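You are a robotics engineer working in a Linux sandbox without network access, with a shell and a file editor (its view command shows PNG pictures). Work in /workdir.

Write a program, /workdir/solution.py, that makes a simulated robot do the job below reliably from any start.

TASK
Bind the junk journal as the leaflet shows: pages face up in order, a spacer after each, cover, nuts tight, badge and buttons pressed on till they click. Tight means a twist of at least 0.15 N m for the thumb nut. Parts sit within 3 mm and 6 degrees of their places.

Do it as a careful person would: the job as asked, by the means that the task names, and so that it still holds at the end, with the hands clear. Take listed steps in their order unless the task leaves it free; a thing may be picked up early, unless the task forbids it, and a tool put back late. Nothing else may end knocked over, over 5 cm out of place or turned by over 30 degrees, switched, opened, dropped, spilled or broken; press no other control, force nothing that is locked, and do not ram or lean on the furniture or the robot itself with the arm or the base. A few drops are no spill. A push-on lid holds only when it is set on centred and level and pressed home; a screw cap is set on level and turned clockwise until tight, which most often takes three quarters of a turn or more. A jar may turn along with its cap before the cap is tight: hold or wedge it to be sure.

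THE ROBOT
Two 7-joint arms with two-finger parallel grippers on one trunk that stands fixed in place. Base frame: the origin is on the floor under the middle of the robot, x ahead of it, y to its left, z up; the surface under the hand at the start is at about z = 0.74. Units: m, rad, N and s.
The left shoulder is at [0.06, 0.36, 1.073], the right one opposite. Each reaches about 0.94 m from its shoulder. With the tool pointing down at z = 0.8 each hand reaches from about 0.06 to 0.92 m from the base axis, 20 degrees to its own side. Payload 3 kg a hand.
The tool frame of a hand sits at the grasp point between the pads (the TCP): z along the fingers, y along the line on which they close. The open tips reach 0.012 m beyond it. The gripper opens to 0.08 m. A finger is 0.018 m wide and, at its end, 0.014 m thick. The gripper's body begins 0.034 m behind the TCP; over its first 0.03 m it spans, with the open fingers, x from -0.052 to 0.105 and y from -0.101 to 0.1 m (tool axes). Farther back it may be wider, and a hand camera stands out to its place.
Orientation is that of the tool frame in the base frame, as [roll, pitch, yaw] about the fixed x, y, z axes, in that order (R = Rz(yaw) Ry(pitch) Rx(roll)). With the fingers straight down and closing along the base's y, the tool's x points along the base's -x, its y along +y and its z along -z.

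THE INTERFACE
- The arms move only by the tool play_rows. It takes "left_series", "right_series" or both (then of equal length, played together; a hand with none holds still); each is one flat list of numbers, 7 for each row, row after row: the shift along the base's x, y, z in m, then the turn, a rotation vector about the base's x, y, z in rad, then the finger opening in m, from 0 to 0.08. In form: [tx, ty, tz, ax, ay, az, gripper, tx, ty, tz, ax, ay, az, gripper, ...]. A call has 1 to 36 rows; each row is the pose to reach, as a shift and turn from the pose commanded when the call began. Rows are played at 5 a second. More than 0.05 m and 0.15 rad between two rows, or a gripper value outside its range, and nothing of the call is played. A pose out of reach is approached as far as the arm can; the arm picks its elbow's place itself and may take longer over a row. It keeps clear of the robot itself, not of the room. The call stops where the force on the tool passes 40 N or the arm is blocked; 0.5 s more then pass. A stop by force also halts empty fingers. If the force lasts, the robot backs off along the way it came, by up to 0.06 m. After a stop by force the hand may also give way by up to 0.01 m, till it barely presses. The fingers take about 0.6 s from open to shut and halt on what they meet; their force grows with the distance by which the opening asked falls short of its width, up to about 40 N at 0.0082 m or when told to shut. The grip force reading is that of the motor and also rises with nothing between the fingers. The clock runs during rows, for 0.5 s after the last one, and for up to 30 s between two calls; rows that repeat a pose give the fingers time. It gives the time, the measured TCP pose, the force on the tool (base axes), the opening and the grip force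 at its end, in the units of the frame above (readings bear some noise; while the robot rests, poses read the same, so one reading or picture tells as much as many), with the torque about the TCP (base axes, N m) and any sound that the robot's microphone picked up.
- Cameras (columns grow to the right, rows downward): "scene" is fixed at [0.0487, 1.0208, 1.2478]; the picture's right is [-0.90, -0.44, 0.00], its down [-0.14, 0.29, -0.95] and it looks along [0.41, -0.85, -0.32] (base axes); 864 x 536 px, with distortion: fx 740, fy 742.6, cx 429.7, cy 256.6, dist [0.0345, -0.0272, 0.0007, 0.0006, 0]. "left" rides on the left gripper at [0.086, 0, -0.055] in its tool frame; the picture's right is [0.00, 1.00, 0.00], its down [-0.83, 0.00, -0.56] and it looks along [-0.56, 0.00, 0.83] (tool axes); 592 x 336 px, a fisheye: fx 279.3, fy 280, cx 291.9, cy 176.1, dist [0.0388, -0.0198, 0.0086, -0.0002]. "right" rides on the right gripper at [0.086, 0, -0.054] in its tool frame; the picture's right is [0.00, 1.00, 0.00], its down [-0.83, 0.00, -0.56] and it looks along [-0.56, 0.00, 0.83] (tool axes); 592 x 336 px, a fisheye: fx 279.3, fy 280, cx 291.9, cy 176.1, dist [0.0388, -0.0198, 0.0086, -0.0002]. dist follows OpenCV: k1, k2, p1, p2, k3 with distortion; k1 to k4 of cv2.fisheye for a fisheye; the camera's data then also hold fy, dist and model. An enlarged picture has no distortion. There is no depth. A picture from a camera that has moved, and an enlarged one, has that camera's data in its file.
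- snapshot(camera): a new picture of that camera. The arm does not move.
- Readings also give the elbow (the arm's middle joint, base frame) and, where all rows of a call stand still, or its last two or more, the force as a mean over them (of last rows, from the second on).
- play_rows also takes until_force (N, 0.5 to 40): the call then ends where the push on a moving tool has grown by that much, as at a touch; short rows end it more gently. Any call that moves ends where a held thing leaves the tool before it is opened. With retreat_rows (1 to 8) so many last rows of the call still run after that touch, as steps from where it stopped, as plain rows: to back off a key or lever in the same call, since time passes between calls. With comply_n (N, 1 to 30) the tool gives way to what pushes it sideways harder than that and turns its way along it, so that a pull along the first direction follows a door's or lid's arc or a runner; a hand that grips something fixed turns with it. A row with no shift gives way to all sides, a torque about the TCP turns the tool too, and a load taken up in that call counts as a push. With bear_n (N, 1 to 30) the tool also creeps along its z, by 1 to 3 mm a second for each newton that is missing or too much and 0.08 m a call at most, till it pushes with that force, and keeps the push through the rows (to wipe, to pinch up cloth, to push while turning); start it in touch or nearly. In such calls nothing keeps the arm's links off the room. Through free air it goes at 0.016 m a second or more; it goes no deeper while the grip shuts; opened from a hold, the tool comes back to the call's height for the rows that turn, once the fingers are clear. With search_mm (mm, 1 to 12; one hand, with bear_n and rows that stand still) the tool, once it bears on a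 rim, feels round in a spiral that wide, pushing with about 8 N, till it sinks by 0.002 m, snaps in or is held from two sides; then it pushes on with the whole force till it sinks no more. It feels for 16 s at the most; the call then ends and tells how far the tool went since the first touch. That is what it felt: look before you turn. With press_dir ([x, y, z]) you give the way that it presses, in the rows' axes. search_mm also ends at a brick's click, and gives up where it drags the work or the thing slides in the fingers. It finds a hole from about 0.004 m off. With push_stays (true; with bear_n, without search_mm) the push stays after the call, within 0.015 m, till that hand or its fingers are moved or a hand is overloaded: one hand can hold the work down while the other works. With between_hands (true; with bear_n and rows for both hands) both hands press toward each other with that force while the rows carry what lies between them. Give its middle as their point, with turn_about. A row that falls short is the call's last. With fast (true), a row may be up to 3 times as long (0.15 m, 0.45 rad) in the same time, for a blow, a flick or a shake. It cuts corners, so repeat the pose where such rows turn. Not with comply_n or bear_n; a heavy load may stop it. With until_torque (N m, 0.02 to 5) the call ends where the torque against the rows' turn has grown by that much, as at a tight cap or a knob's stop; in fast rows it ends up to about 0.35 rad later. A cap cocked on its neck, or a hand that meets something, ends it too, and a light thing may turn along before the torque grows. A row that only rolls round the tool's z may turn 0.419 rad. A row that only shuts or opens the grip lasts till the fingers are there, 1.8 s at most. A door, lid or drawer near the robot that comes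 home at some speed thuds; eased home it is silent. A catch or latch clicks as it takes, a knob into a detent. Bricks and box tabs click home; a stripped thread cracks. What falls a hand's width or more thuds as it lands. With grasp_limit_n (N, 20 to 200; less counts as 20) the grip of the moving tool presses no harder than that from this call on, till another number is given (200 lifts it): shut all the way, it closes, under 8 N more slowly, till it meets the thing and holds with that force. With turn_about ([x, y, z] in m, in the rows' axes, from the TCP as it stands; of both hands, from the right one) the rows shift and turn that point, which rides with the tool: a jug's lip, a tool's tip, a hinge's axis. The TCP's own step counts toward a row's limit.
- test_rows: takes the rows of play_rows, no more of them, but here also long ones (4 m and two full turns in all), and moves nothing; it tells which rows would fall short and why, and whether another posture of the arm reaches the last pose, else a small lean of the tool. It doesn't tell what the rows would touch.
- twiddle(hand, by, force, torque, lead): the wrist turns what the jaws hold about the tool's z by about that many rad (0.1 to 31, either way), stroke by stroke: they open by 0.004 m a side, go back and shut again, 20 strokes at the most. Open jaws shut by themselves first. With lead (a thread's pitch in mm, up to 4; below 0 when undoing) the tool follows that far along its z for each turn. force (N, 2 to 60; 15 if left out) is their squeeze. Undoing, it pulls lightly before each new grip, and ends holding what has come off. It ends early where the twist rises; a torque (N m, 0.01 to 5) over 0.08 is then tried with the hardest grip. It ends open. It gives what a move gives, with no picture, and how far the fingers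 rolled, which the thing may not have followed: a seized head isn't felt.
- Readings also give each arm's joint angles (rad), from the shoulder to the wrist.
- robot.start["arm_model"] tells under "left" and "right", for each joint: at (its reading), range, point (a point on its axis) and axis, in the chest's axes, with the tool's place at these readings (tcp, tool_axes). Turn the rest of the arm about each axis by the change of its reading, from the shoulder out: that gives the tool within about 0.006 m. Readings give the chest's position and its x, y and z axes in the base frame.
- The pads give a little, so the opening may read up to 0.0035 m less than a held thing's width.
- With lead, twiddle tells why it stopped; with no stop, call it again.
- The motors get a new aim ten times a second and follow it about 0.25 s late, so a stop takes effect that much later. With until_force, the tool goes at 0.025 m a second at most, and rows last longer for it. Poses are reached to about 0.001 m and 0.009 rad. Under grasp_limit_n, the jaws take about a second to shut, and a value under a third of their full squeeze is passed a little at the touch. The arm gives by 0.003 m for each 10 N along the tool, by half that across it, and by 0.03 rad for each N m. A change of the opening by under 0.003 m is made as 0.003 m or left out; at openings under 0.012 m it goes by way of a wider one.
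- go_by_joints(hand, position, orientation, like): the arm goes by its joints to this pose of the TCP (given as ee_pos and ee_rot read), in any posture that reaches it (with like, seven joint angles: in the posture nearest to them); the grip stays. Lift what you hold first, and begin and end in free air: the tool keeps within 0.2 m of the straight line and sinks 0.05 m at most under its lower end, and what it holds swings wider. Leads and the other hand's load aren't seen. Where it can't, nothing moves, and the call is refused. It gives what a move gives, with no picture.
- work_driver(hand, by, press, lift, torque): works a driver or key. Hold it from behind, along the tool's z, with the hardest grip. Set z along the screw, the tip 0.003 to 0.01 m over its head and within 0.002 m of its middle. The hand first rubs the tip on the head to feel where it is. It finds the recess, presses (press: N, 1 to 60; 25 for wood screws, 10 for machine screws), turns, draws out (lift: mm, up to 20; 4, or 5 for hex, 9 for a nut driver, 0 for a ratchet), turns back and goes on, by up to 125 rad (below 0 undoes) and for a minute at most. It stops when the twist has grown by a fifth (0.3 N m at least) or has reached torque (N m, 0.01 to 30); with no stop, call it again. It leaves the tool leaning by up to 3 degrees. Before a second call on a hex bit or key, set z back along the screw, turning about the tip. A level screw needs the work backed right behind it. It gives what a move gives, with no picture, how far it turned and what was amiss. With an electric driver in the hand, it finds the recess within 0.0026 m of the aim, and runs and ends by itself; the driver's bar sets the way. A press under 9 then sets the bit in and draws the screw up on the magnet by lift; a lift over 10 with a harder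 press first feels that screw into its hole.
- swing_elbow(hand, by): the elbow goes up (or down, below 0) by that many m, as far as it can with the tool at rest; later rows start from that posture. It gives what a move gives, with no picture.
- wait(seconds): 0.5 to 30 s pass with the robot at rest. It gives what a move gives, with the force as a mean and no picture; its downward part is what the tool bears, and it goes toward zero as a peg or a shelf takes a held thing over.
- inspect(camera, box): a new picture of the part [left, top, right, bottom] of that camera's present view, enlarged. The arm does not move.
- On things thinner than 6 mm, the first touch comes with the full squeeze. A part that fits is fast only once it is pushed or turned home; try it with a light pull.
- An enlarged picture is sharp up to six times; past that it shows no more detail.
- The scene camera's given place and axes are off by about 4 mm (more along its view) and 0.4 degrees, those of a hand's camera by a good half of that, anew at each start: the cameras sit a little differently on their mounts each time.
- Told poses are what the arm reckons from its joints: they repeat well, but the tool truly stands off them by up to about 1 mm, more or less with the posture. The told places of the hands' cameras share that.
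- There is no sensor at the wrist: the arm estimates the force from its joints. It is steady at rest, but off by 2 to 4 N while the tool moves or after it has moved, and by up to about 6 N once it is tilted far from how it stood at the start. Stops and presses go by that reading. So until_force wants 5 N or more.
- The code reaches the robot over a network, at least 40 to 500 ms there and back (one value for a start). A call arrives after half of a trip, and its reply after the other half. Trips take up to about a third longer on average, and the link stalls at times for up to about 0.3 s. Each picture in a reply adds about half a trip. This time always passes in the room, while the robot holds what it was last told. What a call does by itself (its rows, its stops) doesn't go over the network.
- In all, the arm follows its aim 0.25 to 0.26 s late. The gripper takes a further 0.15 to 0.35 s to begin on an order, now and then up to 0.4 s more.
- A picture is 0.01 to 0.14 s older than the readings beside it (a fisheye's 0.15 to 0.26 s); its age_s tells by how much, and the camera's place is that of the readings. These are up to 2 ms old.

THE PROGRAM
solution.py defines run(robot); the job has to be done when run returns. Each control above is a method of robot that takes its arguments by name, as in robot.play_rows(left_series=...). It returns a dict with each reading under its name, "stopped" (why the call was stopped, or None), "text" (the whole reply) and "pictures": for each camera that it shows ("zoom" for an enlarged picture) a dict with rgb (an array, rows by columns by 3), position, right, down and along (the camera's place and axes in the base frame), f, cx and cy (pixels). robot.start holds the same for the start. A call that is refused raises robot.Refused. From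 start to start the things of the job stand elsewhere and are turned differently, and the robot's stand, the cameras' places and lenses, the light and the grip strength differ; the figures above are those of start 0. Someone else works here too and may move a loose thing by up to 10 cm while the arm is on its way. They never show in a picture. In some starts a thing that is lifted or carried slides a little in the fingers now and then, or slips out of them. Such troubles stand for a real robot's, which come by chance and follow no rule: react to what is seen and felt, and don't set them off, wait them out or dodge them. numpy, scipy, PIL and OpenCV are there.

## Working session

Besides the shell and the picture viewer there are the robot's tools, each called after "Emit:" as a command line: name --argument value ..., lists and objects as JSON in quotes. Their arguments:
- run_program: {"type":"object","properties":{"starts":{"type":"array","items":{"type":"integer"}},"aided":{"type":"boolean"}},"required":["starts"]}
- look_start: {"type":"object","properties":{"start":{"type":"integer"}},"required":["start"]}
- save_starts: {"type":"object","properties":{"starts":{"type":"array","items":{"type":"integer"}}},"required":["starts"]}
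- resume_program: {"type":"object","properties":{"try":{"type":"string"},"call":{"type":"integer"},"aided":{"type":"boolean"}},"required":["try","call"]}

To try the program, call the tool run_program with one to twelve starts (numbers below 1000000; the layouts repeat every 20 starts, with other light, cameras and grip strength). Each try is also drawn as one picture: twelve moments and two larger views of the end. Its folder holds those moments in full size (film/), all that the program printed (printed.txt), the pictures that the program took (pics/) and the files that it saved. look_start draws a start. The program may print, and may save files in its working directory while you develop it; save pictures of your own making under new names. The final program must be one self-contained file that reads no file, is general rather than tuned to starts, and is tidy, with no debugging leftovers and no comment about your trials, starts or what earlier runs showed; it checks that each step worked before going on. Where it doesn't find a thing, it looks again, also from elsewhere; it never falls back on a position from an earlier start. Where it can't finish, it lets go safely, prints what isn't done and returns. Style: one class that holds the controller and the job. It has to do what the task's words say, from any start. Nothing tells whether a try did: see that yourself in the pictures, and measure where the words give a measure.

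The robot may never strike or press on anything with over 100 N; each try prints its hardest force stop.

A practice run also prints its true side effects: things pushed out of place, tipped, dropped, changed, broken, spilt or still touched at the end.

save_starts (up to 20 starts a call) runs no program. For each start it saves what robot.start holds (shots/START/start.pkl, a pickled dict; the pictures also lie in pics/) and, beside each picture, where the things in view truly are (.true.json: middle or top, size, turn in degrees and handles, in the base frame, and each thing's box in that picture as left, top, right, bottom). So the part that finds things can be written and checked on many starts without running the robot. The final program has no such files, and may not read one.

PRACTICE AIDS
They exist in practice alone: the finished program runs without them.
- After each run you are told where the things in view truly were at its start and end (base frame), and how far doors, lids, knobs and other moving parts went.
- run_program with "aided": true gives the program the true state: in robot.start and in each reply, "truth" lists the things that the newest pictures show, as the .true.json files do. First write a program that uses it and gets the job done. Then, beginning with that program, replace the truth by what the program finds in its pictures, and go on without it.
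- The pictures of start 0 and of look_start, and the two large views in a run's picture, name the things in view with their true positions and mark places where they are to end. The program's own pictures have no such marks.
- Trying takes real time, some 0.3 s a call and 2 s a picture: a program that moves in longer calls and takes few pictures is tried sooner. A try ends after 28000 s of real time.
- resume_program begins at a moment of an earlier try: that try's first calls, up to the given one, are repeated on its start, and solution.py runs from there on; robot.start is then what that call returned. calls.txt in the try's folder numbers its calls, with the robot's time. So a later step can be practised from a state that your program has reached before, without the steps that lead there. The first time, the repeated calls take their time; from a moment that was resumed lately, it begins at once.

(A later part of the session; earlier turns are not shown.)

View /workdir/dev/v.png

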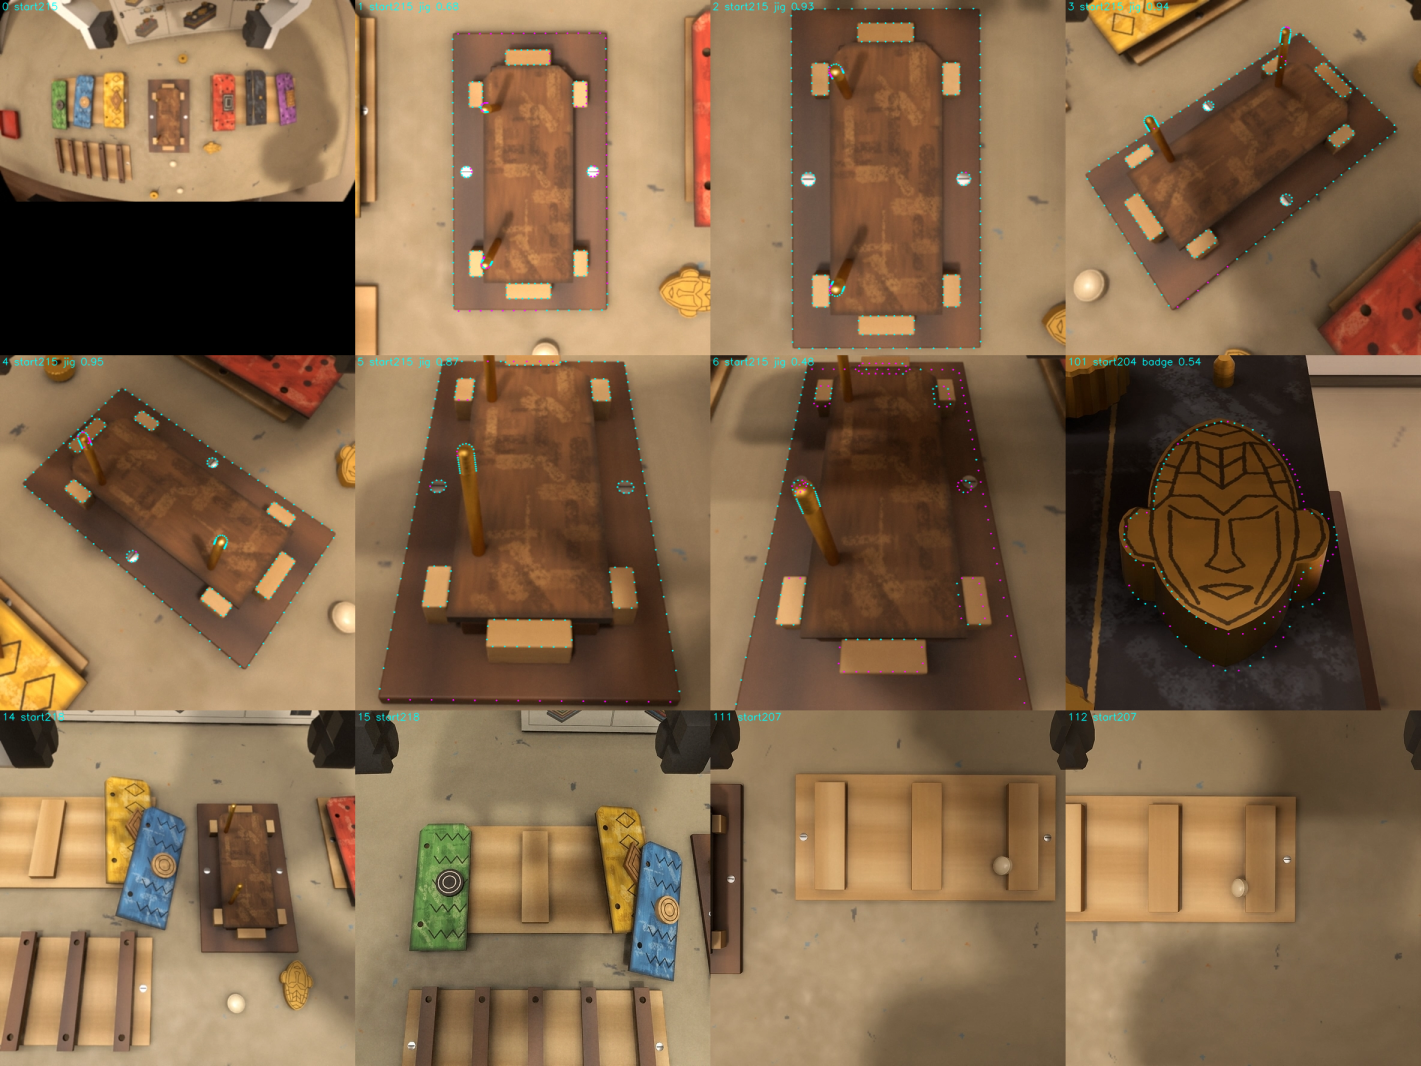

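```bash
cd /workdir; wc -l src/*.py dev/*.py dev/*.sh; cat src/1_head.py
```

```text
   489 src/1_head.py
   224 src/2_ctrl.py
   386 src/3_job.py
    74 dev/ba.py
    41 dev/base.py
    11 dev/col.py
    29 dev/det.py
    84 dev/geo.py
    35 dev/geo2.py
    18 dev/geo3.py
     5 dev/geo4.py
    30 dev/hooks.py
    20 dev/layouts.py
    27 dev/lib.py
    20 dev/mont.py
    27 dev/names.py
    19 dev/seat.py
    12 dev/show.py
    15 dev/t1.py
    23 dev/t_common.py
    16 dev/t_grip.py
    50 dev/t_nut.py
    71 dev/t_phys.py
    56 dev/t_press.py
    27 dev/t_press0.py
     6 dev/t_res.py
     2 dev/t_short.py
    12 dev/t_survey.py
    16 dev/t_x.py
     7 dev/topng.py
     3 dev/build.sh
     3 dev/log.sh
  1858 total
"""Binds the junk journal: pages and spacers, cover, thumb nuts, badge and buttons.

Lengths are in mm, angles in rad; a pose is a 4 x 4 matrix. A part's frame lies in the middle of
its underside, with x toward its top end (the cut corners of a page, the crown of the mask).
"""
import contextlib

import cv2
import numpy as np
from scipy.spatial.transform import Rotation

PAGE_ORDER = ("blue", "red", "yellow", "green", "purple")
# The range of hue (degrees), of saturation and of brightness (0 to 1) of each part's upper face.
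COLOURS = {"blue": (165, 260, 0.15, 1, 0, 1), "red": (-15, 19, 0.5, 1, 0, 1), "yellow": (32, 62, 0.5, 1, 0.4, 1),
           "green": (68, 160, 0.25, 1, 0, 1), "purple": (265, 343, 0.2, 1, 0, 1), "cover": (0, 360, 0, 0.35, 0, 0.55),
           "spacer": (5, 40, 0.15, 0.8, 0, 1), "badge": (25, 60, 0.4, 1, 0, 1), "nut": (0, 360, 0, 1, 0, 1),
           "button": (0, 360, 0, 0.5, 0.3, 1)}
TWIST = 0.3                       # N m on a nut: twice what counts as tight, as the arm feels it only roughly,
TWIST_PER_GRIP = 0.008            # but no more than this for each N of grip, or the pads slip
TABLE_GUESS = 740.0
TIP = 12.0                        # the fingertips, beyond the tool's frame
CARRY = 110.0                     # height over the table at which the tool clears the posts
BLOCK_TOP, BACK_TOP, POST_TOP, POST_RADIUS = 19.3, 20.0, 76.0, 2.5
SPINE = 19.0
POSTS = ((42.0, SPINE), (-42.0, SPINE))
BADGE_STUD = (0.0, -9.0)
BUTTON_STUDS = ((47.0, -11.0), (-47.0, -11.0))
# The length and width of the raised piece that each page has where the cover has the badge's stud.
ORNAMENTS = {"blue": (29, 29), "red": (42, 26), "yellow": (52, 26), "green": (29, 29), "purple": (42, 26), "cover": (5.7, 5.7)}
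SHOULDER = {"left": np.array([60.0, 360.0, 1073.0]), "right": np.array([60.0, -360.0, 1073.0])}
SIDE = {"left": 1.0, "right": -1.0}
DOWN = np.diag([-1.0, 1.0, -1.0, 1.0])
# The undersides of the gripper's body, its rear box, its camera and its wrist: x from, x to, half width, z.
GRIPPER = ((-22, 22, 94, -34), (-24, 24, 102, -42), (-54, -24, 45, -44), (74, 111, 15, -50), (-50, 50, 100, -105))
BODY = np.array([(x, y, z) for low, high, half, z in GRIPPER
                 for x in np.linspace(low, high, 8) for y in np.linspace(-half, half, half // 3 + 1)])
FINGER = np.array([(x, y * (14.5 + 0.25 * up), TIP - up) for x in (-9, -3, 3, 9) for y in (0, 0.5, 1) for up in range(0, 46, 5)])


# ---------------------------------------------------------------- poses

def pose(x=0.0, y=0.0, z=0.0, yaw=0.0, pitch=0.0):
    matrix = np.eye(4)
    matrix[:3, :3] = Rotation.from_euler("yz", [pitch, yaw]).as_matrix()
    matrix[:3, 3] = x, y, z
    return matrix


def nudge(six):
    """The pose of a shift and a rotation vector."""
    matrix = np.eye(4)
    matrix[:3, :3] = cv2.Rodrigues(np.array(six[3:], float))[0]
    matrix[:3, 3] = six[:3]
    return matrix


def six_of(matrix):
    return np.r_[matrix[:3, 3], Rotation.from_matrix(matrix[:3, :3]).as_rotvec()]


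def inv(matrix):
    return np.linalg.inv(matrix)


def apply(matrix, points):
    return np.asarray(points, float) @ matrix[:3, :3].T + matrix[:3, 3]


def yaw_of(matrix):
    return np.arctan2(matrix[1, 0], matrix[0, 0])


def lean_of(matrix):
    return np.arccos(np.clip(abs(matrix[2, 2]), 0.0, 1.0))


def levelled(matrix):
    return pose(*matrix[:3, 3], yaw_of(matrix))


def at_height(matrix, z):
    return pose(z=z - matrix[2, 3]) @ matrix


def wrap(angle, middle=0.0, period=2 * np.pi):
    return (angle - middle + period / 2) % period - period / 2 + middle


def apart(first, second):
    """The level distance between two poses."""
    return np.linalg.norm(first[:2, 3] - second[:2, 3])


def heading(hand, tool):
    """The tool's yaw, unwrapped to the range through which that wrist turns."""
    return wrap(yaw_of(tool @ DOWN), -1.4 * SIDE[hand])


def in_reach(hand, tool):
    wrist = tool[:3, 3] - 207 * tool[:3, 2] - SHOULDER[hand]
    roll = SIDE[hand] * (heading(hand, tool) - np.arctan2(wrist[1], wrist[0]))
    return np.linalg.norm(wrist) < 795 and -3.3 < roll < 1.75


OVERLOOK = pose(z=POST_TOP + 18) @ DOWN     # the tool, in the jig's frame, when its camera checks the book


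# ---------------------------------------------------------------- shapes
# Edges are rows of nine numbers: a point, the edge's direction there, and the normal of the face
# that has to be turned to the camera for the edge to show.

def rim(corners, z, step, closed=True, wall=False):
    """Edge samples along an anticlockwise polygon; with wall, only where its wall is seen."""
    corners = np.array(corners, float)
    ends = np.roll(corners, -1, axis=0)
    rows = []
    for a, b in list(zip(corners, ends))[:None if closed else -1]:
        length = np.linalg.norm(b - a)
        along = (b - a) / length
        facing = (along[1], -along[0], 0) if wall else (0, 0, 1)
        count = max(1, round(length / step))
        rows += [(*(a + (b - a) * (i + 0.5) / count), z, *along, 0, *facing) for i in range(count)]
    return np.array(rows)


def box(x, y, half_x, half_y):
    return [(x - half_x, y - half_y), (x + half_x, y - half_y), (x + half_x, y + half_y), (x - half_x, y + half_y)]


def circle(x, y, radius, count):
    turn = np.arange(count) * 2 * np.pi / count
    return np.c_[x + radius * np.cos(turn), y + radius * np.sin(turn)]


def ring(x, y, radius, z, count, wall=False):
    return rim(circle(x, y, radius / np.cos(np.pi / count), count), z, np.inf, wall=wall)


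def slab(corners, height, step):
    return np.vstack([rim(corners, height, step), rim(corners, 0.0, 2 * step, wall=True)])


def post_edges(eye):
    """The outline of the two round-tipped posts, as seen from eye."""
    rows = []
    for x, y in POSTS:
        ball = np.array([x, y, POST_TOP - POST_RADIUS])
        sight = (eye - ball) / np.linalg.norm(eye - ball)
        across = np.cross([0, 0, 1], sight)
        across /= np.linalg.norm(across)
        up = np.cross(sight, across)
        for drop in (1, 2, 3, 4, 5, 6, 7, 8, 9):
            rows += [(*(ball + side * POST_RADIUS * across - [0, 0, drop]), 0, 0, 1, *sight) for side in (-1, 1)]
        for turn in np.linspace(0.2, np.pi - 0.2, 8):
            out = np.cos(turn) * across + np.sin(turn) * up
            rows.append((*(ball + POST_RADIUS * out), *np.cross(sight, out), *sight))
    return np.array(rows)


def dome_edges(eye):
    """The upper outline of a button, as seen from eye: its rim, or its dome where that stands out."""
    middle, axes = np.array([0, 0, 5.0]), np.array([7.7, 7.7, 4.0])
    sight = (eye - middle) / np.linalg.norm(eye - middle)
    across = np.cross([0, 0, 1], sight + 1e-6)
    across /= np.linalg.norm(across)
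    rows = []
    for x, y in circle(0, 0, 1.0, 48):
        out = x * across + y * np.cross(sight, across)
        on_rim, on_dome = 8.5 * out * [1, 1, 0] / np.linalg.norm(out[:2]), axes ** 2 * out / np.linalg.norm(axes * out)
        point = on_dome if out[2] > 0 and on_dome @ out > on_rim @ out else on_rim
        rows.append((*(middle + point), *np.cross(sight, out), *sight))
    return np.array(rows)


SHEET = [(-68, -28), (59, -28), (68, -19), (68, 19), (59, 28), (-68, 28)]
STRIP = box(0, 0, 53, 7)
PLATE = box(0, 0, 90, 50)
HALF_MASK = [(22.6, 2.2), (21.7, 3.8), (20.3, 5.4), (18.7, 6.8), (16.7, 8.1), (14.9, 9.0), (12.8, 9.85), (9.0, 10.8),
             (4.2, 11.4), (0.6, 11.4), (0.7, 13.4), (0.2, 14.4), (-1.3, 15.15), (-3.4, 15.6), (-5.8, 15.45),
             (-7.4, 14.9), (-8.8, 14.2), (-10.0, 13.2), (-10.7, 12.0), (-11.0, 10.2), (-13.6, 9.4), (-16.0, 8.25),
             (-17.7, 7.2), (-19.5, 5.8), (-21.7, 3.3), (-22.6, 1.9)]
MASK = [(23.4, 0)] + HALF_MASK + [(-23.4, 0)] + [(x, -y) for x, y in HALF_MASK[::-1]]
BLOCKS = [(x, y, 7.95, 4.2) for x in (-56, 50) for y in (-32.7, 32.7)] + [(x, 0, 4.65, 13.9) for x in (-73.2, 73.2)]

# outline, top: the upper face; edges: all sharp edges; rounded: gives the outline of round features;
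# tips: how far over its underside the fingertips hold it;
# grain, turns: the steps of a search in place and in yaw.
SHAPES = {
    "jig": dict(outline=PLATE, top=5.0, rounded=post_edges, edges=np.vstack(
        [rim(PLATE, 5.0, 7)] + [rim(box(*block), BLOCK_TOP, 4) for block in BLOCKS] + [ring(0, y, 3.5, 6.4, 10) for y in (-41, 41)])),
    "posts": dict(outline=box(0, 19, 46, 4), top=POST_TOP, rounded=post_edges, edges=np.zeros((0, 9))),
    "foot": dict(top=0.0, edges=rim([(0, -60), (0, 60)], 0.0, 3, closed=False)),
    "page": dict(outline=SHEET, top=2.5, tips=-1.0, least=0.58, grain=2.0, turns=range(0, 360, 3), edges=np.vstack(
        [slab(SHEET, 2.5, 3)] + [ring(x, y, 2.9, 2.5, 20) for x, y in POSTS])),
    "cover": dict(outline=SHEET, top=4.0, tips=-1.0, least=0.64, grain=2.0, turns=range(0, 360, 3), edges=np.vstack(
        [slab(SHEET, 4.0, 3), rim(box(0, 10, 65, 0.65), 4.0, 8), rim(box(*BADGE_STUD, 2.85, 2.85), 7.6, 2)]
        + [ring(x, y, 2.9, 4.0, 12) for x, y in POSTS] + [ring(x, y, 1.2, 8.9, 6) for x, y in BUTTON_STUDS])),
    "spacer": dict(outline=STRIP, top=6.0, tips=1.0, least=0.52, grain=1.5, turns=range(-90, 90, 3), edges=np.vstack(
        [slab(STRIP, 6.0, 2.5)] + [ring(x, 0, 2.95, 6.0, 24) for x, _ in POSTS])),
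    "nut": dict(outline=circle(0, 0, 11.2, 24), top=12.0, tips=5.5, least=0.64, grain=1.0, turns=[0], edges=np.vstack(
        [ring(0, 0, 10.7, 12.0, 48), ring(0, 0, 3.36, 12.0, 32), ring(0, 0, 11.0, 3.0, 32, wall=True)])),
    "button": dict(outline=circle(0, 0, 8.5, 24), top=5.0, tips=1.0, least=0.62, grain=0.8, turns=[0], rounded=dome_edges,
                   edges=ring(0, 0, 8.5, 0.1, 48, wall=True)),
    "badge": dict(outline=MASK, top=8.0, tips=2.0, least=0.48, grain=1.2, turns=range(0, 360, 5), edges=slab(MASK, 8.0, 1.5)),
}


def kind_of(name):
    return "page" if name in PAGE_ORDER else name


def is_round(kind):
    return kind in ("nut", "button")


def is_long(kind):
    return kind in ("page", "cover", "spacer")


def edges_of(kind, eye):
    """The edges of a shape that are turned to eye (in its frame)."""
    shape = SHAPES[kind]
    edges = np.vstack([shape["edges"], shape["rounded"](eye)]) if "rounded" in shape else shape["edges"]
    sight = eye - edges[:, :3]
    return edges[(sight * edges[:, 6:]).sum(axis=1) > 0.1 * np.linalg.norm(sight, axis=1)]


def grips_of(name):
    """The ways to grip a part: the pose between the fingertips, the width, whether it can be fitted so, and a price."""
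    kind = kind_of(name)
    shape = SHAPES[kind]
    for turn in np.radians(range(0, 360, 180 if is_long(kind) else 10)):
        across = np.array(shape["outline"]) @ (-np.sin(turn), np.cos(turn))
        for shift in {"page": (0, -10, 10, -45, 45), "cover": (0, -10, 10, -45, 45), "spacer": (0, -50, 50)}.get(kind, (0,)):
            ready = abs(shift) < 12 and (turn == 0 or kind == "spacer" or is_round(kind))
            jaws = pose(yaw=turn) @ pose(shift, (across.max() + across.min()) / 2, shape["tips"])
            yield jaws, np.ptp(across), ready, 0.12 * abs(shift)
    if name in ORNAMENTS:
        for quarter in range(4):
            yield pose(*BADGE_STUD, shape["top"] + 1, quarter * np.pi / 2), ORNAMENTS[name][1 - quarter % 2], False, 1 + 2 * (quarter % 2)


# ---------------------------------------------------------------- pictures

def told_camera(picture):
    camera = pose(*np.multiply(picture["position"], 1000))
    camera[:3, :3] = Rotation.from_matrix(np.c_[picture["right"], picture["down"], picture["along"]]).as_matrix()
    return camera


def project(view, points):
    """Pixels of points given in the camera's frame."""
    x, y, z = np.moveaxis(points, -1, 0)
    if view["dist"] is None:
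        scale = 1 / np.maximum(z, 1.0)
    else:
        radius = np.maximum(np.hypot(x, y), 1e-9)
        angle = np.arctan2(radius, z)
        scale = angle * np.polyval([*view["dist"][::-1], 1.0], angle ** 2) / radius
    return np.stack([view["cx"] + view["fx"] * x * scale, view["cy"] + view["fy"] * y * scale], axis=-1)


def sample(image, pixels):
    pixels = pixels.astype(np.float32)
    return cv2.remap(image, pixels[..., 0], pixels[..., 1], cv2.INTER_LINEAR, borderMode=cv2.BORDER_REPLICATE)


def in_sight(view, points):
    """Which points of the base frame lie in the picture and are not hidden by the gripper."""
    seen = apply(inv(view["camera"]), points)
    pixels = project(view, seen)
    height, width = view["image"].shape[:2]
    clear = (seen[..., 2] > 10) & ((pixels > 3) & (pixels < [width - 4, height - 4])).all(axis=-1)
    to_tool = inv(view["tool"])
    eye = apply(to_tool, view["camera"][:3, 3])
    rays = apply(to_tool, points) - eye + 1e-9
    half = view["opening"] / 2
    for side in (-1, 1):
        for corners in (((-10, half - 0.3, -6), (10, half + 15.5, 13)), ((-12, half + 7, -38), (12, half + 26, -5)),
                        ((-24, -1, -90), (24, 104, -35))):
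            steps = [(np.multiply(corner, (1, side, 1)) - eye) / rays for corner in corners]
            enter, leave = np.minimum(*steps).max(axis=-1), np.maximum(*steps).min(axis=-1)
            clear &= (enter > leave) | (enter > 0.99) | (leave < 0)
    return clear


def plan_view(view, plane, half, grain):
    """The picture as drawn on a square of a pose's x-y plane: the colours, and where they are seen."""
    steps = grain * np.arange(-round(half / grain), round(half / grain) + 1)
    points = apply(plane, np.stack(np.meshgrid(steps, steps, [0.0], indexing="ij"), axis=-1)[:, :, 0])
    spread = grain * view["fx"] / np.linalg.norm(plane[:3, 3] - view["camera"][:3, 3])
    image = cv2.GaussianBlur(view["image"], (0, 0), 0.35 * spread) if spread > 1.5 else view["image"]
    seen = cv2.resize(in_sight(view, points[::3, ::3]).astype(np.uint8), points.shape[:2], interpolation=cv2.INTER_NEAREST)
    return sample(image, project(view, apply(inv(view["camera"]), points))), seen > 0


def edge_maps(colours, seen):
    """How clear an edge runs through each cell of a plan view, for each of twelve directions."""
    logs = cv2.GaussianBlur(np.log(colours + 15), (0, 0), 0.7)
    by_x, by_y = np.gradient(logs, axis=(0, 1))
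    xx, xy, yy = (np.einsum("ijk,ijk->ij", a, b) for a, b in ((by_x, by_x), (by_x, by_y), (by_y, by_y)))
    slopes = [np.sqrt(abs(xx * cos ** 2 + 2 * xy * cos * sin + yy * sin ** 2)) for cos, sin in circle(0, 0, 1, 24)[:12].tolist()]
    clear = [np.maximum(slopes[index - 6] - slopes[index], 0) for index in range(12)]
    return [np.where(seen, value / (value + 0.05), np.float32(0.25)) for value in clear]


def match_scores(maps, edges, yaw, grain, span):
    """How well the edges, turned by yaw, fit with their origin at each cell within span of the maps' middle."""
    half = round(span / grain)
    corners = np.round(apply(pose(yaw=yaw), edges[:, :3])[:, :2] / grain).astype(int) + len(maps[0]) // 2 - half
    bins = np.round((np.arctan2(edges[:, 4], edges[:, 3]) + yaw) * 12 / np.pi).astype(int) % 12
    total = np.zeros((2 * half + 1, 2 * half + 1), np.float32)
    for (i, j), index in zip(corners.tolist(), bins):
        total += maps[index][i:i + len(total), j:j + len(total)]
    return total / len(edges)


def top_edges(kind, eye):
    """The upper edges of a shape, cast from eye (in its frame) onto the plane of its top."""
    edges = edges_of(kind, eye)
    edges = edges[(edges[:, 8] > 0) & (abs(edges[:, 5]) < 0.9)]
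    edges[:, :3] = eye + (edges[:, :3] - eye) * (eye[2] - SHAPES[kind]["top"]) / (eye[2] - edges[:, 2:3])
    return edges


def match(view, kind, guess, span, yaws=(0.0,), grain=0.7, count=1):
    """The scores and poses, best first, at which a shape matches the picture in the guess's plane, within span of it."""
    eye = apply(inv(guess), view["camera"][:3, 3])
    edge_sets = [top_edges(kind, apply(pose(yaw=-yaw), eye)) for yaw in yaws]
    size = max(np.linalg.norm(edges[:, :2], axis=1).max() for edges in edge_sets) + span + 2 * grain
    maps = edge_maps(*plan_view(view, guess @ pose(z=SHAPES[kind]["top"]), size, grain))
    scores = np.array([match_scores(maps, edges, yaw, grain, span) for edges, yaw in zip(edge_sets, yaws)])
    best = scores.max(axis=0)
    peaks = np.argwhere(best == cv2.dilate(best, np.ones((11, 11), np.uint8)))
    peaks = peaks[np.argsort(-best[tuple(peaks.T)])[:count]]
    return [(float(best[i, j]), guess @ pose(grain * (i - len(best) // 2), grain * (j - len(best) // 2),
                                             yaw=yaws[scores[:, i, j].argmax()])) for i, j in peaks]


def best_match(view, kind, guesses, span, yaws=(0.0,), grain=0.7):
    return max((match(view, kind, guess, span, yaws, grain)[0] for guess in guesses), key=lambda found: found[0])


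def along_sight(view, kind, where, z):
    """The pose at height z that looks the same from the camera, but for its size."""
    eye, top = view["camera"][:3, 3], apply(where, [0, 0, SHAPES[kind]["top"]])
    return pose(*(eye - top) * (z - where[2, 3]) / (eye[2] - top[2])) @ where


def trace(view, kind, where, reach):
    """Looks across each edge that should show, as far as reach, for the edge in the picture.

    Gives the model's points, the pixels found, the directions looked along, the pixels to a mm,
    and the edges' contrast (zero where there is none).
    """
    edges = edges_of(kind, apply(inv(where), view["camera"][:3, 3]))
    edges = edges[in_sight(view, apply(where, edges[:, :3]))]
    if len(edges) < 12:
        return None
    to_camera = inv(view["camera"]) @ where
    points = apply(to_camera, edges[:, :3])
    pixels = project(view, points)
    along = project(view, apply(to_camera, edges[:, :3] + 0.1 * edges[:, 3:6])) - pixels
    along /= np.linalg.norm(along, axis=1, keepdims=True)
    across = along[:, ::-1] * [-1, 1]
    scale = view["fx"] / np.linalg.norm(points, axis=1)
    width = np.maximum(reach * scale, 1.0)[:, None]
    count = int(4 * width.max()) + 6
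    offsets = 0.5 * np.arange(-count, count + 1)
    line = pixels[:, None] + offsets[:, None] * across[:, None]
    stride = np.clip(0.15 * scale, 0.7, 2.0)[:, None, None] * along[:, None]
    profile = sum(sample(view["image"], line + i * stride) for i in range(-2, 3)) / 5
    slope = np.linalg.norm(profile[:, 4:] - profile[:, :-4], axis=2)
    contrast = (slope / (profile[:, 2:-2].mean(axis=2) + 40))[:, 1:-1]
    before, middle, after, offsets = slope[:, :-2], slope[:, 1:-1], slope[:, 2:], offsets[3:-3]
    merit = (middle >= before) * (middle > after) * (contrast > 0.035) * contrast / (contrast + 0.15)
    merit = merit * np.exp(-0.5 * (offsets / width) ** 2) * (abs(offsets) < 2 * width + 1)
    peak = np.arange(len(edges)), merit.argmax(axis=1)
    bend = np.minimum(before[peak] - 2 * middle[peak] + after[peak], -1e-6)
    found = offsets[peak[1]] + np.clip(0.25 * (before[peak] - after[peak]) / bend, -0.5, 0.5)
    return edges[:, :3], pixels + found[:, None] * across, across, scale, contrast[peak] * (merit[peak] > 0)


def solve(misfit, start, slack, tolerance):
    """Robust least squares; slack is how far each unknown is expected to stray from zero."""
    values, slack = np.array(start, float), np.array(slack, float)
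    for _ in range(4):
        errors, weights = misfit(values)
        slopes = np.array([(misfit(values + step)[0] - errors) / 1e-3 for step in np.diag(1e-3 * slack)]).T
        weights = weights / (1 + (errors / tolerance) ** 2) / tolerance ** 2
        normal = slopes.T @ (weights[:, None] * slopes) + np.eye(len(values))
        values -= slack * np.linalg.solve(normal, slopes.T @ (weights * errors) + values / slack)
    return values


def edge_errors(view, where, traced):
    """The distances in mm between traced edges and those of the model, and their weights."""
    points, found, across, scale, contrast = traced
    pixels = project(view, apply(inv(view["camera"]) @ where, points))
    return ((pixels - found) * across).sum(axis=1) / scale, contrast / (contrast + 0.1)


def fit(views, kind, guess, slack, reach=1.5):
    """Lays a shape's edges on those in the pictures; gives its pose and the share of edges found there."""
    values = np.zeros(6)
    for width in np.geomspace(reach, 0.25, 6):
        traces = [(view, trace(view, kind, guess @ nudge(values), width)) for view in views]
        traces = [(view, traced) for view, traced in traces if traced]
        if not traces:
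            return guess, 0.0

        def misfit(trial):
            where = guess @ nudge(trial)
            return np.hstack([edge_errors(view, where, traced) for view, traced in traces])

        values = solve(misfit, values, slack, 0.5 * width)
    errors, weights = misfit(values)
    scale = np.hstack([traced[3] for _, traced in traces])
    near = abs(errors) < np.maximum(0.45 if kind == "nut" else 0.25, 0.9 / scale)
    return guess @ nudge(values), float(np.mean(near & (weights > 0)))


def clearness(view, kind, where):
    """Like the share of edges that a fit finds, but a faint edge counts for little."""
    traced = trace(view, kind, where, 0.25)
    if traced is None:
        return 0.0
    errors, weights = edge_errors(view, where, traced)
    return float(np.mean(weights * (abs(errors) < np.maximum(0.3, 0.9 / traced[3]))))


def has_colour(view, name, where):
    """Whether the upper face of what lies there has the colour of that part."""
    shape = SHAPES[kind_of(name)]
    points = apply(where, [(part * x, part * y, shape["top"]) for part in (0.6, 0.7, 0.85)
                           for x, y in rim(shape["outline"], 0, 4)[:, :2]])
    seen = in_sight(view, points)
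    if seen.mean() < 0.3:
        return False
    colours = sample(view["image"], project(view, apply(inv(view["camera"]), points[seen]))[None])
    hue, saturation, brightness = cv2.cvtColor(np.median(colours, axis=1)[None] / 255, cv2.COLOR_RGB2HSV)[0, 0]
    lows, highs = np.reshape(COLOURS[name], (3, 2)).T
    values = np.array([lows[0] + (hue - lows[0]) % 360, saturation, min(brightness, 1)])
    return bool(((lows <= values) & (values <= highs)).all())


def sightings(view, kind, middle, span):
    """The scores and poses, best first, of what has the outline of a kind of part, within span of a point on the table."""
    shape = SHAPES[kind]
    rough = [found for z in ((3.0, 14.0) if is_long(kind) else (0.0,)) for found in match(
        view, kind, pose(z=z) @ pose(*middle), span, np.radians(shape["turns"]), shape["grain"], count=12)]
    fine = np.radians({"badge": range(0, 360, 3), "spacer": range(-3, 4), "nut": [0], "button": [0]}.get(
        kind, [*range(-3, 4), *range(177, 184)]))
    found = []
    for score, where in sorted(rough, key=lambda item: -item[0]):
        if score > 0.42 and all(apart(where, other) > 10 for _, other in found):
            guesses = [along_sight(view, kind, where, middle[2] + z) for z in (0, 5, 9.5, 14)]
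            found.append(best_match(view, kind, guesses, 4, fine, 0.6))
    return sorted([item for item in found if item[0] > shape["least"]], key=lambda item: -item[0])


def clutter_map(view, plane, half):
    """How clear an edge lies at each mm of a square of the plane: the borders of things show, soft shadows don't."""
    return np.clip(4 * np.max(edge_maps(*plan_view(view, plane, half, 1.0)), axis=0) - 2, 0, 1)


def clutter_round(view, kind, where):
    """The clutter within 100 mm of a part, in its frame, without the part itself."""
    shape = SHAPES[kind]
    outline = np.c_[shape["outline"], np.zeros(len(shape["outline"]))]
    eye = apply(inv(where), view["camera"][:3, 3])
    shadow = np.vstack([outline, eye + (outline - eye) * eye[2] / (eye[2] - shape["top"])])[:, 1::-1]
    own = cv2.fillConvexPoly(np.zeros((201, 201), np.uint8), cv2.convexHull(np.round(shadow + 100).astype(np.int32)), 1)
    clutter = clutter_map(view, where, 100) * (cv2.distanceTransform(1 - own, cv2.DIST_L2, 3) > 3.5)
    return cv2.GaussianBlur(clutter, (0, 0), 2.0)


def slack_of(kind, shift=3.0, height=3.0, lean=0.05):
    """How far a fit may shift, lift, lean and turn a kind of part."""
    return shift, shift, height, lean, lean, 1e-4 if is_round(kind) else 0.05


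class Slipped(Exception):
    """The part has left the fingers."""


class Unfinished(Exception):
    """A step could not be done."""
```

```bash
cd /workdir; cat src/2_ctrl.py
```

```text
class Binder:
    """The controller of both arms and the job. One hand works at a time; the other is parked."""

    def __init__(self, robot):
        self.robot = robot
        self.reading = robot.start
        self.mounts, self.lenses = {}, robot.start["pictures"]
        for self.hand in ("right", "left"):
            axes = np.array(robot.start["arm_model"][self.hand]["tool_axes"]) @ robot.start["chest axes"]
            tool = self.tool()
            tool[:3, :3] = Rotation.from_matrix(axes.T).as_matrix()
            self.mounts[self.hand] = inv(tool) @ told_camera(self.lenses[self.hand])
        self.mount_errors = {hand: np.eye(4) for hand in SIDE}
        self.opening = 80.0
        self.heard = ""
        self.table = TABLE_GUESS
        self.jig, self.jig_for = None, {}
        self.play_in_jig = np.eye(4)      # the loose back cover, in the jig's frame
        self.stack_top = BACK_TOP
        self.leaflet = pose(x=160)        # its foot, in the jig's frame: close behind until it has been seen
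        self.hints = {name: [] for name in COLOURS}
        self.held = None                  # the part in the fingers, in the tool's frame
        self.grip_width = None
        self.resting_place = None         # where that part can be put down

    # ------------------------------------------------------------ arms

    def tool(self):
        tool = pose(*np.multiply(self.reading[self.hand + "_ee_pos"], 1000))
        tool[:3, :3] = Rotation.from_euler("xyz", self.reading[self.hand + "_ee_rot"]).as_matrix()
        return tool

    def width(self):
        return 1000 * self.reading[self.hand + "_width"]

    def heading(self, tool):
        return heading(self.hand, tool)

    def play(self, tools, **options):
        """Plays one row for each tool pose; gives the reason of a stop, if any."""
        start = self.tool()
        series = []
        for tool in tools:
            turn = Rotation.from_matrix(tool[:3, :3] @ start[:3, :3].T).as_rotvec()
            series += [*(tool[:3, 3] - start[:3, 3]) / 1000, *turn, self.opening / 1000]
        self.reading = self.robot.play_rows(**{self.hand + "_series": [float(value) for value in series]}, **options)
        self.heard += str(self.reading.get("heard", ""))
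        if self.held is not None and self.width() < 0.6 * self.grip_width:
            self.held = None
            raise Slipped
        return self.reading["stopped"]

    def move(self, *goals, pace=40.0, rest=1, **options):
        """Goes along straight lines through the goals, by pace mm a row; gives the reason of a stop, if any."""
        tools, last = [], self.tool()
        for goal in goals:
            turn = self.heading(goal) - self.heading(last)
            lean = six_of(inv(last) @ pose(yaw=-turn) @ goal)[3:]
            shift = goal[:3, 3] - last[:3, 3]
            count = int(max(np.linalg.norm(shift) / pace, (abs(turn) + np.linalg.norm(lean)) / 0.13)) + 1
            for part in np.arange(1, count + 1) / count:
                tool = pose(yaw=part * turn) @ last @ nudge([0, 0, 0, *(part * lean)])
                tool[:3, 3] = last[:3, 3] + part * shift
                tools.append(tool)
            last = goal
        while tools:
            count = 20 if abs(self.heading(last) - self.heading(self.tool())) > 2.5 else 30
            rows, tools = tools[:count], tools[count:]
            stop = self.play(rows + ([] if tools else [last] * rest), **options)
            if stop:
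                return stop
        return None

    def settle(self, goal):
        """Goes to the goal and takes out what the arm fell short by."""
        for _ in range(4):
            self.move(goal, pace=15.0, rest=2)
            error = six_of(inv(goal) @ self.tool())
            if np.linalg.norm(error[:2]) < 0.3 and abs(error[2]) < 0.5 and np.linalg.norm(error[3:]) < 0.004:
                break

    def lower(self, goal, force=8):
        """Goes straight on to the goal, slowly at the end, or until it touches; gives the way that is left."""
        back = self.tool()[:3, 3] - goal[:3, 3]
        back /= np.linalg.norm(back)
        before, left = np.inf, (self.tool() - goal)[:3, 3] @ back
        while left < before - 0.8:
            goals = [pose(*way * back) @ goal for way in (7.5, 6.0, 4.5, 3.0, 1.5) if way < left - 0.7]
            stop = self.move(*goals, goal, pace=5.0, until_force=force)
            before, left = left, (self.tool() - goal)[:3, 3] @ back
            if not stop:
                break
        return left

    def lift(self, height, pace=10.0):
        self.move(pose(z=height) @ self.tool(), pace=pace, rest=0)

    def travel(self, goal):
        """Goes up, over and down to the goal, clear of the posts."""
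        start, safe = self.tool(), self.table + CARRY
        goals = [goal]
        if apart(start, goal) > 15 or abs(self.heading(goal) - self.heading(start)) > 0.3:
            goals = [at_height(tool, safe) for tool in (start, goal) if tool[2, 3] < safe - 3] + goals
        self.move(*goals, rest=3)

    def feel(self, spot):
        """Sets the left fingertip of the open hand on a spot; gives how far over it the touch comes."""
        self.opening = 80.0
        tool = spot @ pose(y=-40, z=TIP) @ DOWN
        self.move(at_height(tool, max(self.tool()[2, 3], tool[2, 3] + 10)), pace=10.0, rest=3)
        rise = self.lower(pose(z=-4) @ tool, force=6) - 4
        self.note("touch", rise)
        self.lift(10)
        return rise

    def set_fingers(self, opening):
        self.opening = opening
        self.play([self.tool()] * 3)

    def park(self):
        self.opening = 80.0
        self.travel(pose(350, 430 * SIDE[self.hand], self.table + 280) @ DOWN)

    def use(self, hand):
        """Gets the other arm out of the way, and takes the jig's place as this arm reckons it."""
        if hand != self.hand:
            self.park()
            self.hand = hand
        if hand in self.jig_for:
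            self.jig = self.jig_for[hand]
            self.table = self.jig[2, 3]

    # ------------------------------------------------------------ cameras

    def view_of(self, picture):
        told = told_camera(picture)
        return dict(camera=told @ self.mount_errors[self.hand], tool=told @ inv(self.mounts[self.hand]),
                    opening=self.width(), image=cv2.GaussianBlur(picture["rgb"].astype(np.float32), (0, 0), 0.7),
                    fx=picture["f"], fy=picture.get("fy", picture["f"]), cx=picture["cx"], cy=picture["cy"],
                    dist=picture.get("dist"))

    def close_up(self, points):
        """An enlarged picture that takes in these points."""
        lens = self.view_of(self.lenses[self.hand])
        camera = self.tool() @ self.mounts[self.hand] @ self.mount_errors[self.hand]
        pixels = project(lens, apply(inv(camera), points))
        size = np.array(lens["image"].shape[1::-1])
        middle = np.clip((pixels.min(axis=0) + pixels.max(axis=0)) / 2, 30, size - 30)
        half = np.maximum(np.ptp(pixels, axis=0) / 2, 40)
        corners = np.r_[np.maximum(middle - half, 0), np.minimum(middle + half, size)]
        reply = self.robot.inspect(camera=self.hand, box=[int(value) for value in corners])
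        return self.view_of(reply["pictures"]["zoom"])

    def close_up_of(self, kind, where, margin=6.0):
        shape = SHAPES[kind]
        half_x, half_y = np.abs(shape["outline"]).max(axis=0) + margin
        return self.close_up(apply(where, [(x, y, shape["top"]) for x, y in box(0, 0, half_x, half_y)]))

    def aim(self, point, distance, yaw=0.0, pitch=0.6):
        """Points the camera at a point, from straight above as far as pitch (0.6) and the arm's reach allow."""
        for lean in np.arange(pitch, -0.31, -0.1):
            tool = pose(yaw=yaw, pitch=lean) @ DOWN
            tool[:3, 3] = point - apply(tool @ self.mounts[self.hand], [0, 0, distance])
            if in_reach(self.hand, tool):
                break
        self.opening = 80.0
        self.travel(tool)

    # ------------------------------------------------------------ the jig

    def find_jig(self):
        for x, y in ((580, -130), (480, -250), (680, -50), (580, -350), (580, 100)):
            self.use("right" if y < 0 else "left")
            self.aim(np.array([x, y, self.table]), 410)
            view = self.view_of(self.robot.snapshot(camera=self.hand)["pictures"][self.hand])
            _, guess = match(view, "jig", pose(x, y, self.table), 230, np.radians(np.arange(-24, 25, 3)), grain=2.0)[0]
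            view = self.close_up_of("jig", guess, margin=25)
            _, guess = match(view, "jig", guess, 12, np.radians(np.arange(-3, 3.1, 0.5)))[0]
            guess, share = fit([view], "jig", guess, slack_of("jig"))
            if share > 0.6:
                self.jig = at_height(levelled(guess), self.table)
                return
        raise Unfinished("the jig with the back cover was not found")

    def calibrate(self, hand):
        """Finds how the camera sits on the hand, and where this arm meets the jig, from several sides."""
        self.use(hand)
        middle, yaw = apply(self.jig, [0, 0, 25]), yaw_of(self.jig)
        looks = []
        for turn, pitch in ((0.0, 0.6), (0.9, 0.2), (-0.9, 0.2), (0.0, -0.15), (0.0, None)):
            if pitch is None:
                self.travel(self.jig @ OVERLOOK)
            else:
                self.aim(middle, 235, yaw + turn, pitch)
            view = self.close_up_of("jig", self.jig)
            _, guess = match(view, "jig", self.jig, 10, np.radians(np.arange(-1.5, 1.6, 0.5)))[0]
            where, share = fit([view], "jig", guess, slack_of("jig"))
            if share > 0.6:
                looks.append((view["camera"], inv(view["camera"]) @ where))
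        if len(looks) < 4 or share <= 0.6:
            raise Unfinished("the %s camera could not be calibrated on the jig" % hand)

        def misfit(values):
            jig = self.jig @ nudge(values[6:])
            errors = np.hstack([six_of(inv(jig) @ camera @ nudge(values[:6]) @ seen) * [1, 1, 1, 300, 300, 300]
                                for camera, seen in looks])
            return errors, np.ones_like(errors)

        slack = [2.5] * 3 + [0.005] * 3 + [8, 8, 3, 5e-4, 5e-4, 0.03]
        values = solve(misfit, solve(misfit, np.zeros(12), slack, 3.0), slack, 0.4)
        mount_error = nudge(values[:6])
        camera, seen = looks[-1]
        tips = camera @ mount_error @ seen @ pose(y=SPINE, z=POST_TOP)
        jig = levelled(tips) @ pose(y=-SPINE, z=-POST_TOP)
        self.note("calibrated", hand, values * ([1] * 3 + [1000] * 3 + [1] * 3 + [1000] * 3), six_of(jig), misfit(values)[0].std())

        # A touch on the back cover tells how the heights that the camera gives stand to the fingertips.
        rise = self.feel(jig @ pose(y=7, z=BACK_TOP))
        if abs(rise) > 3.5:
            raise Unfinished("the back cover was not felt where it was seen")
        self.mount_errors[hand] = inv(self.mounts[hand]) @ pose(z=-rise) @ self.mounts[hand] @ mount_error
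        self.jig_for[hand] = pose(z=rise) @ jig
        self.use(hand)
```

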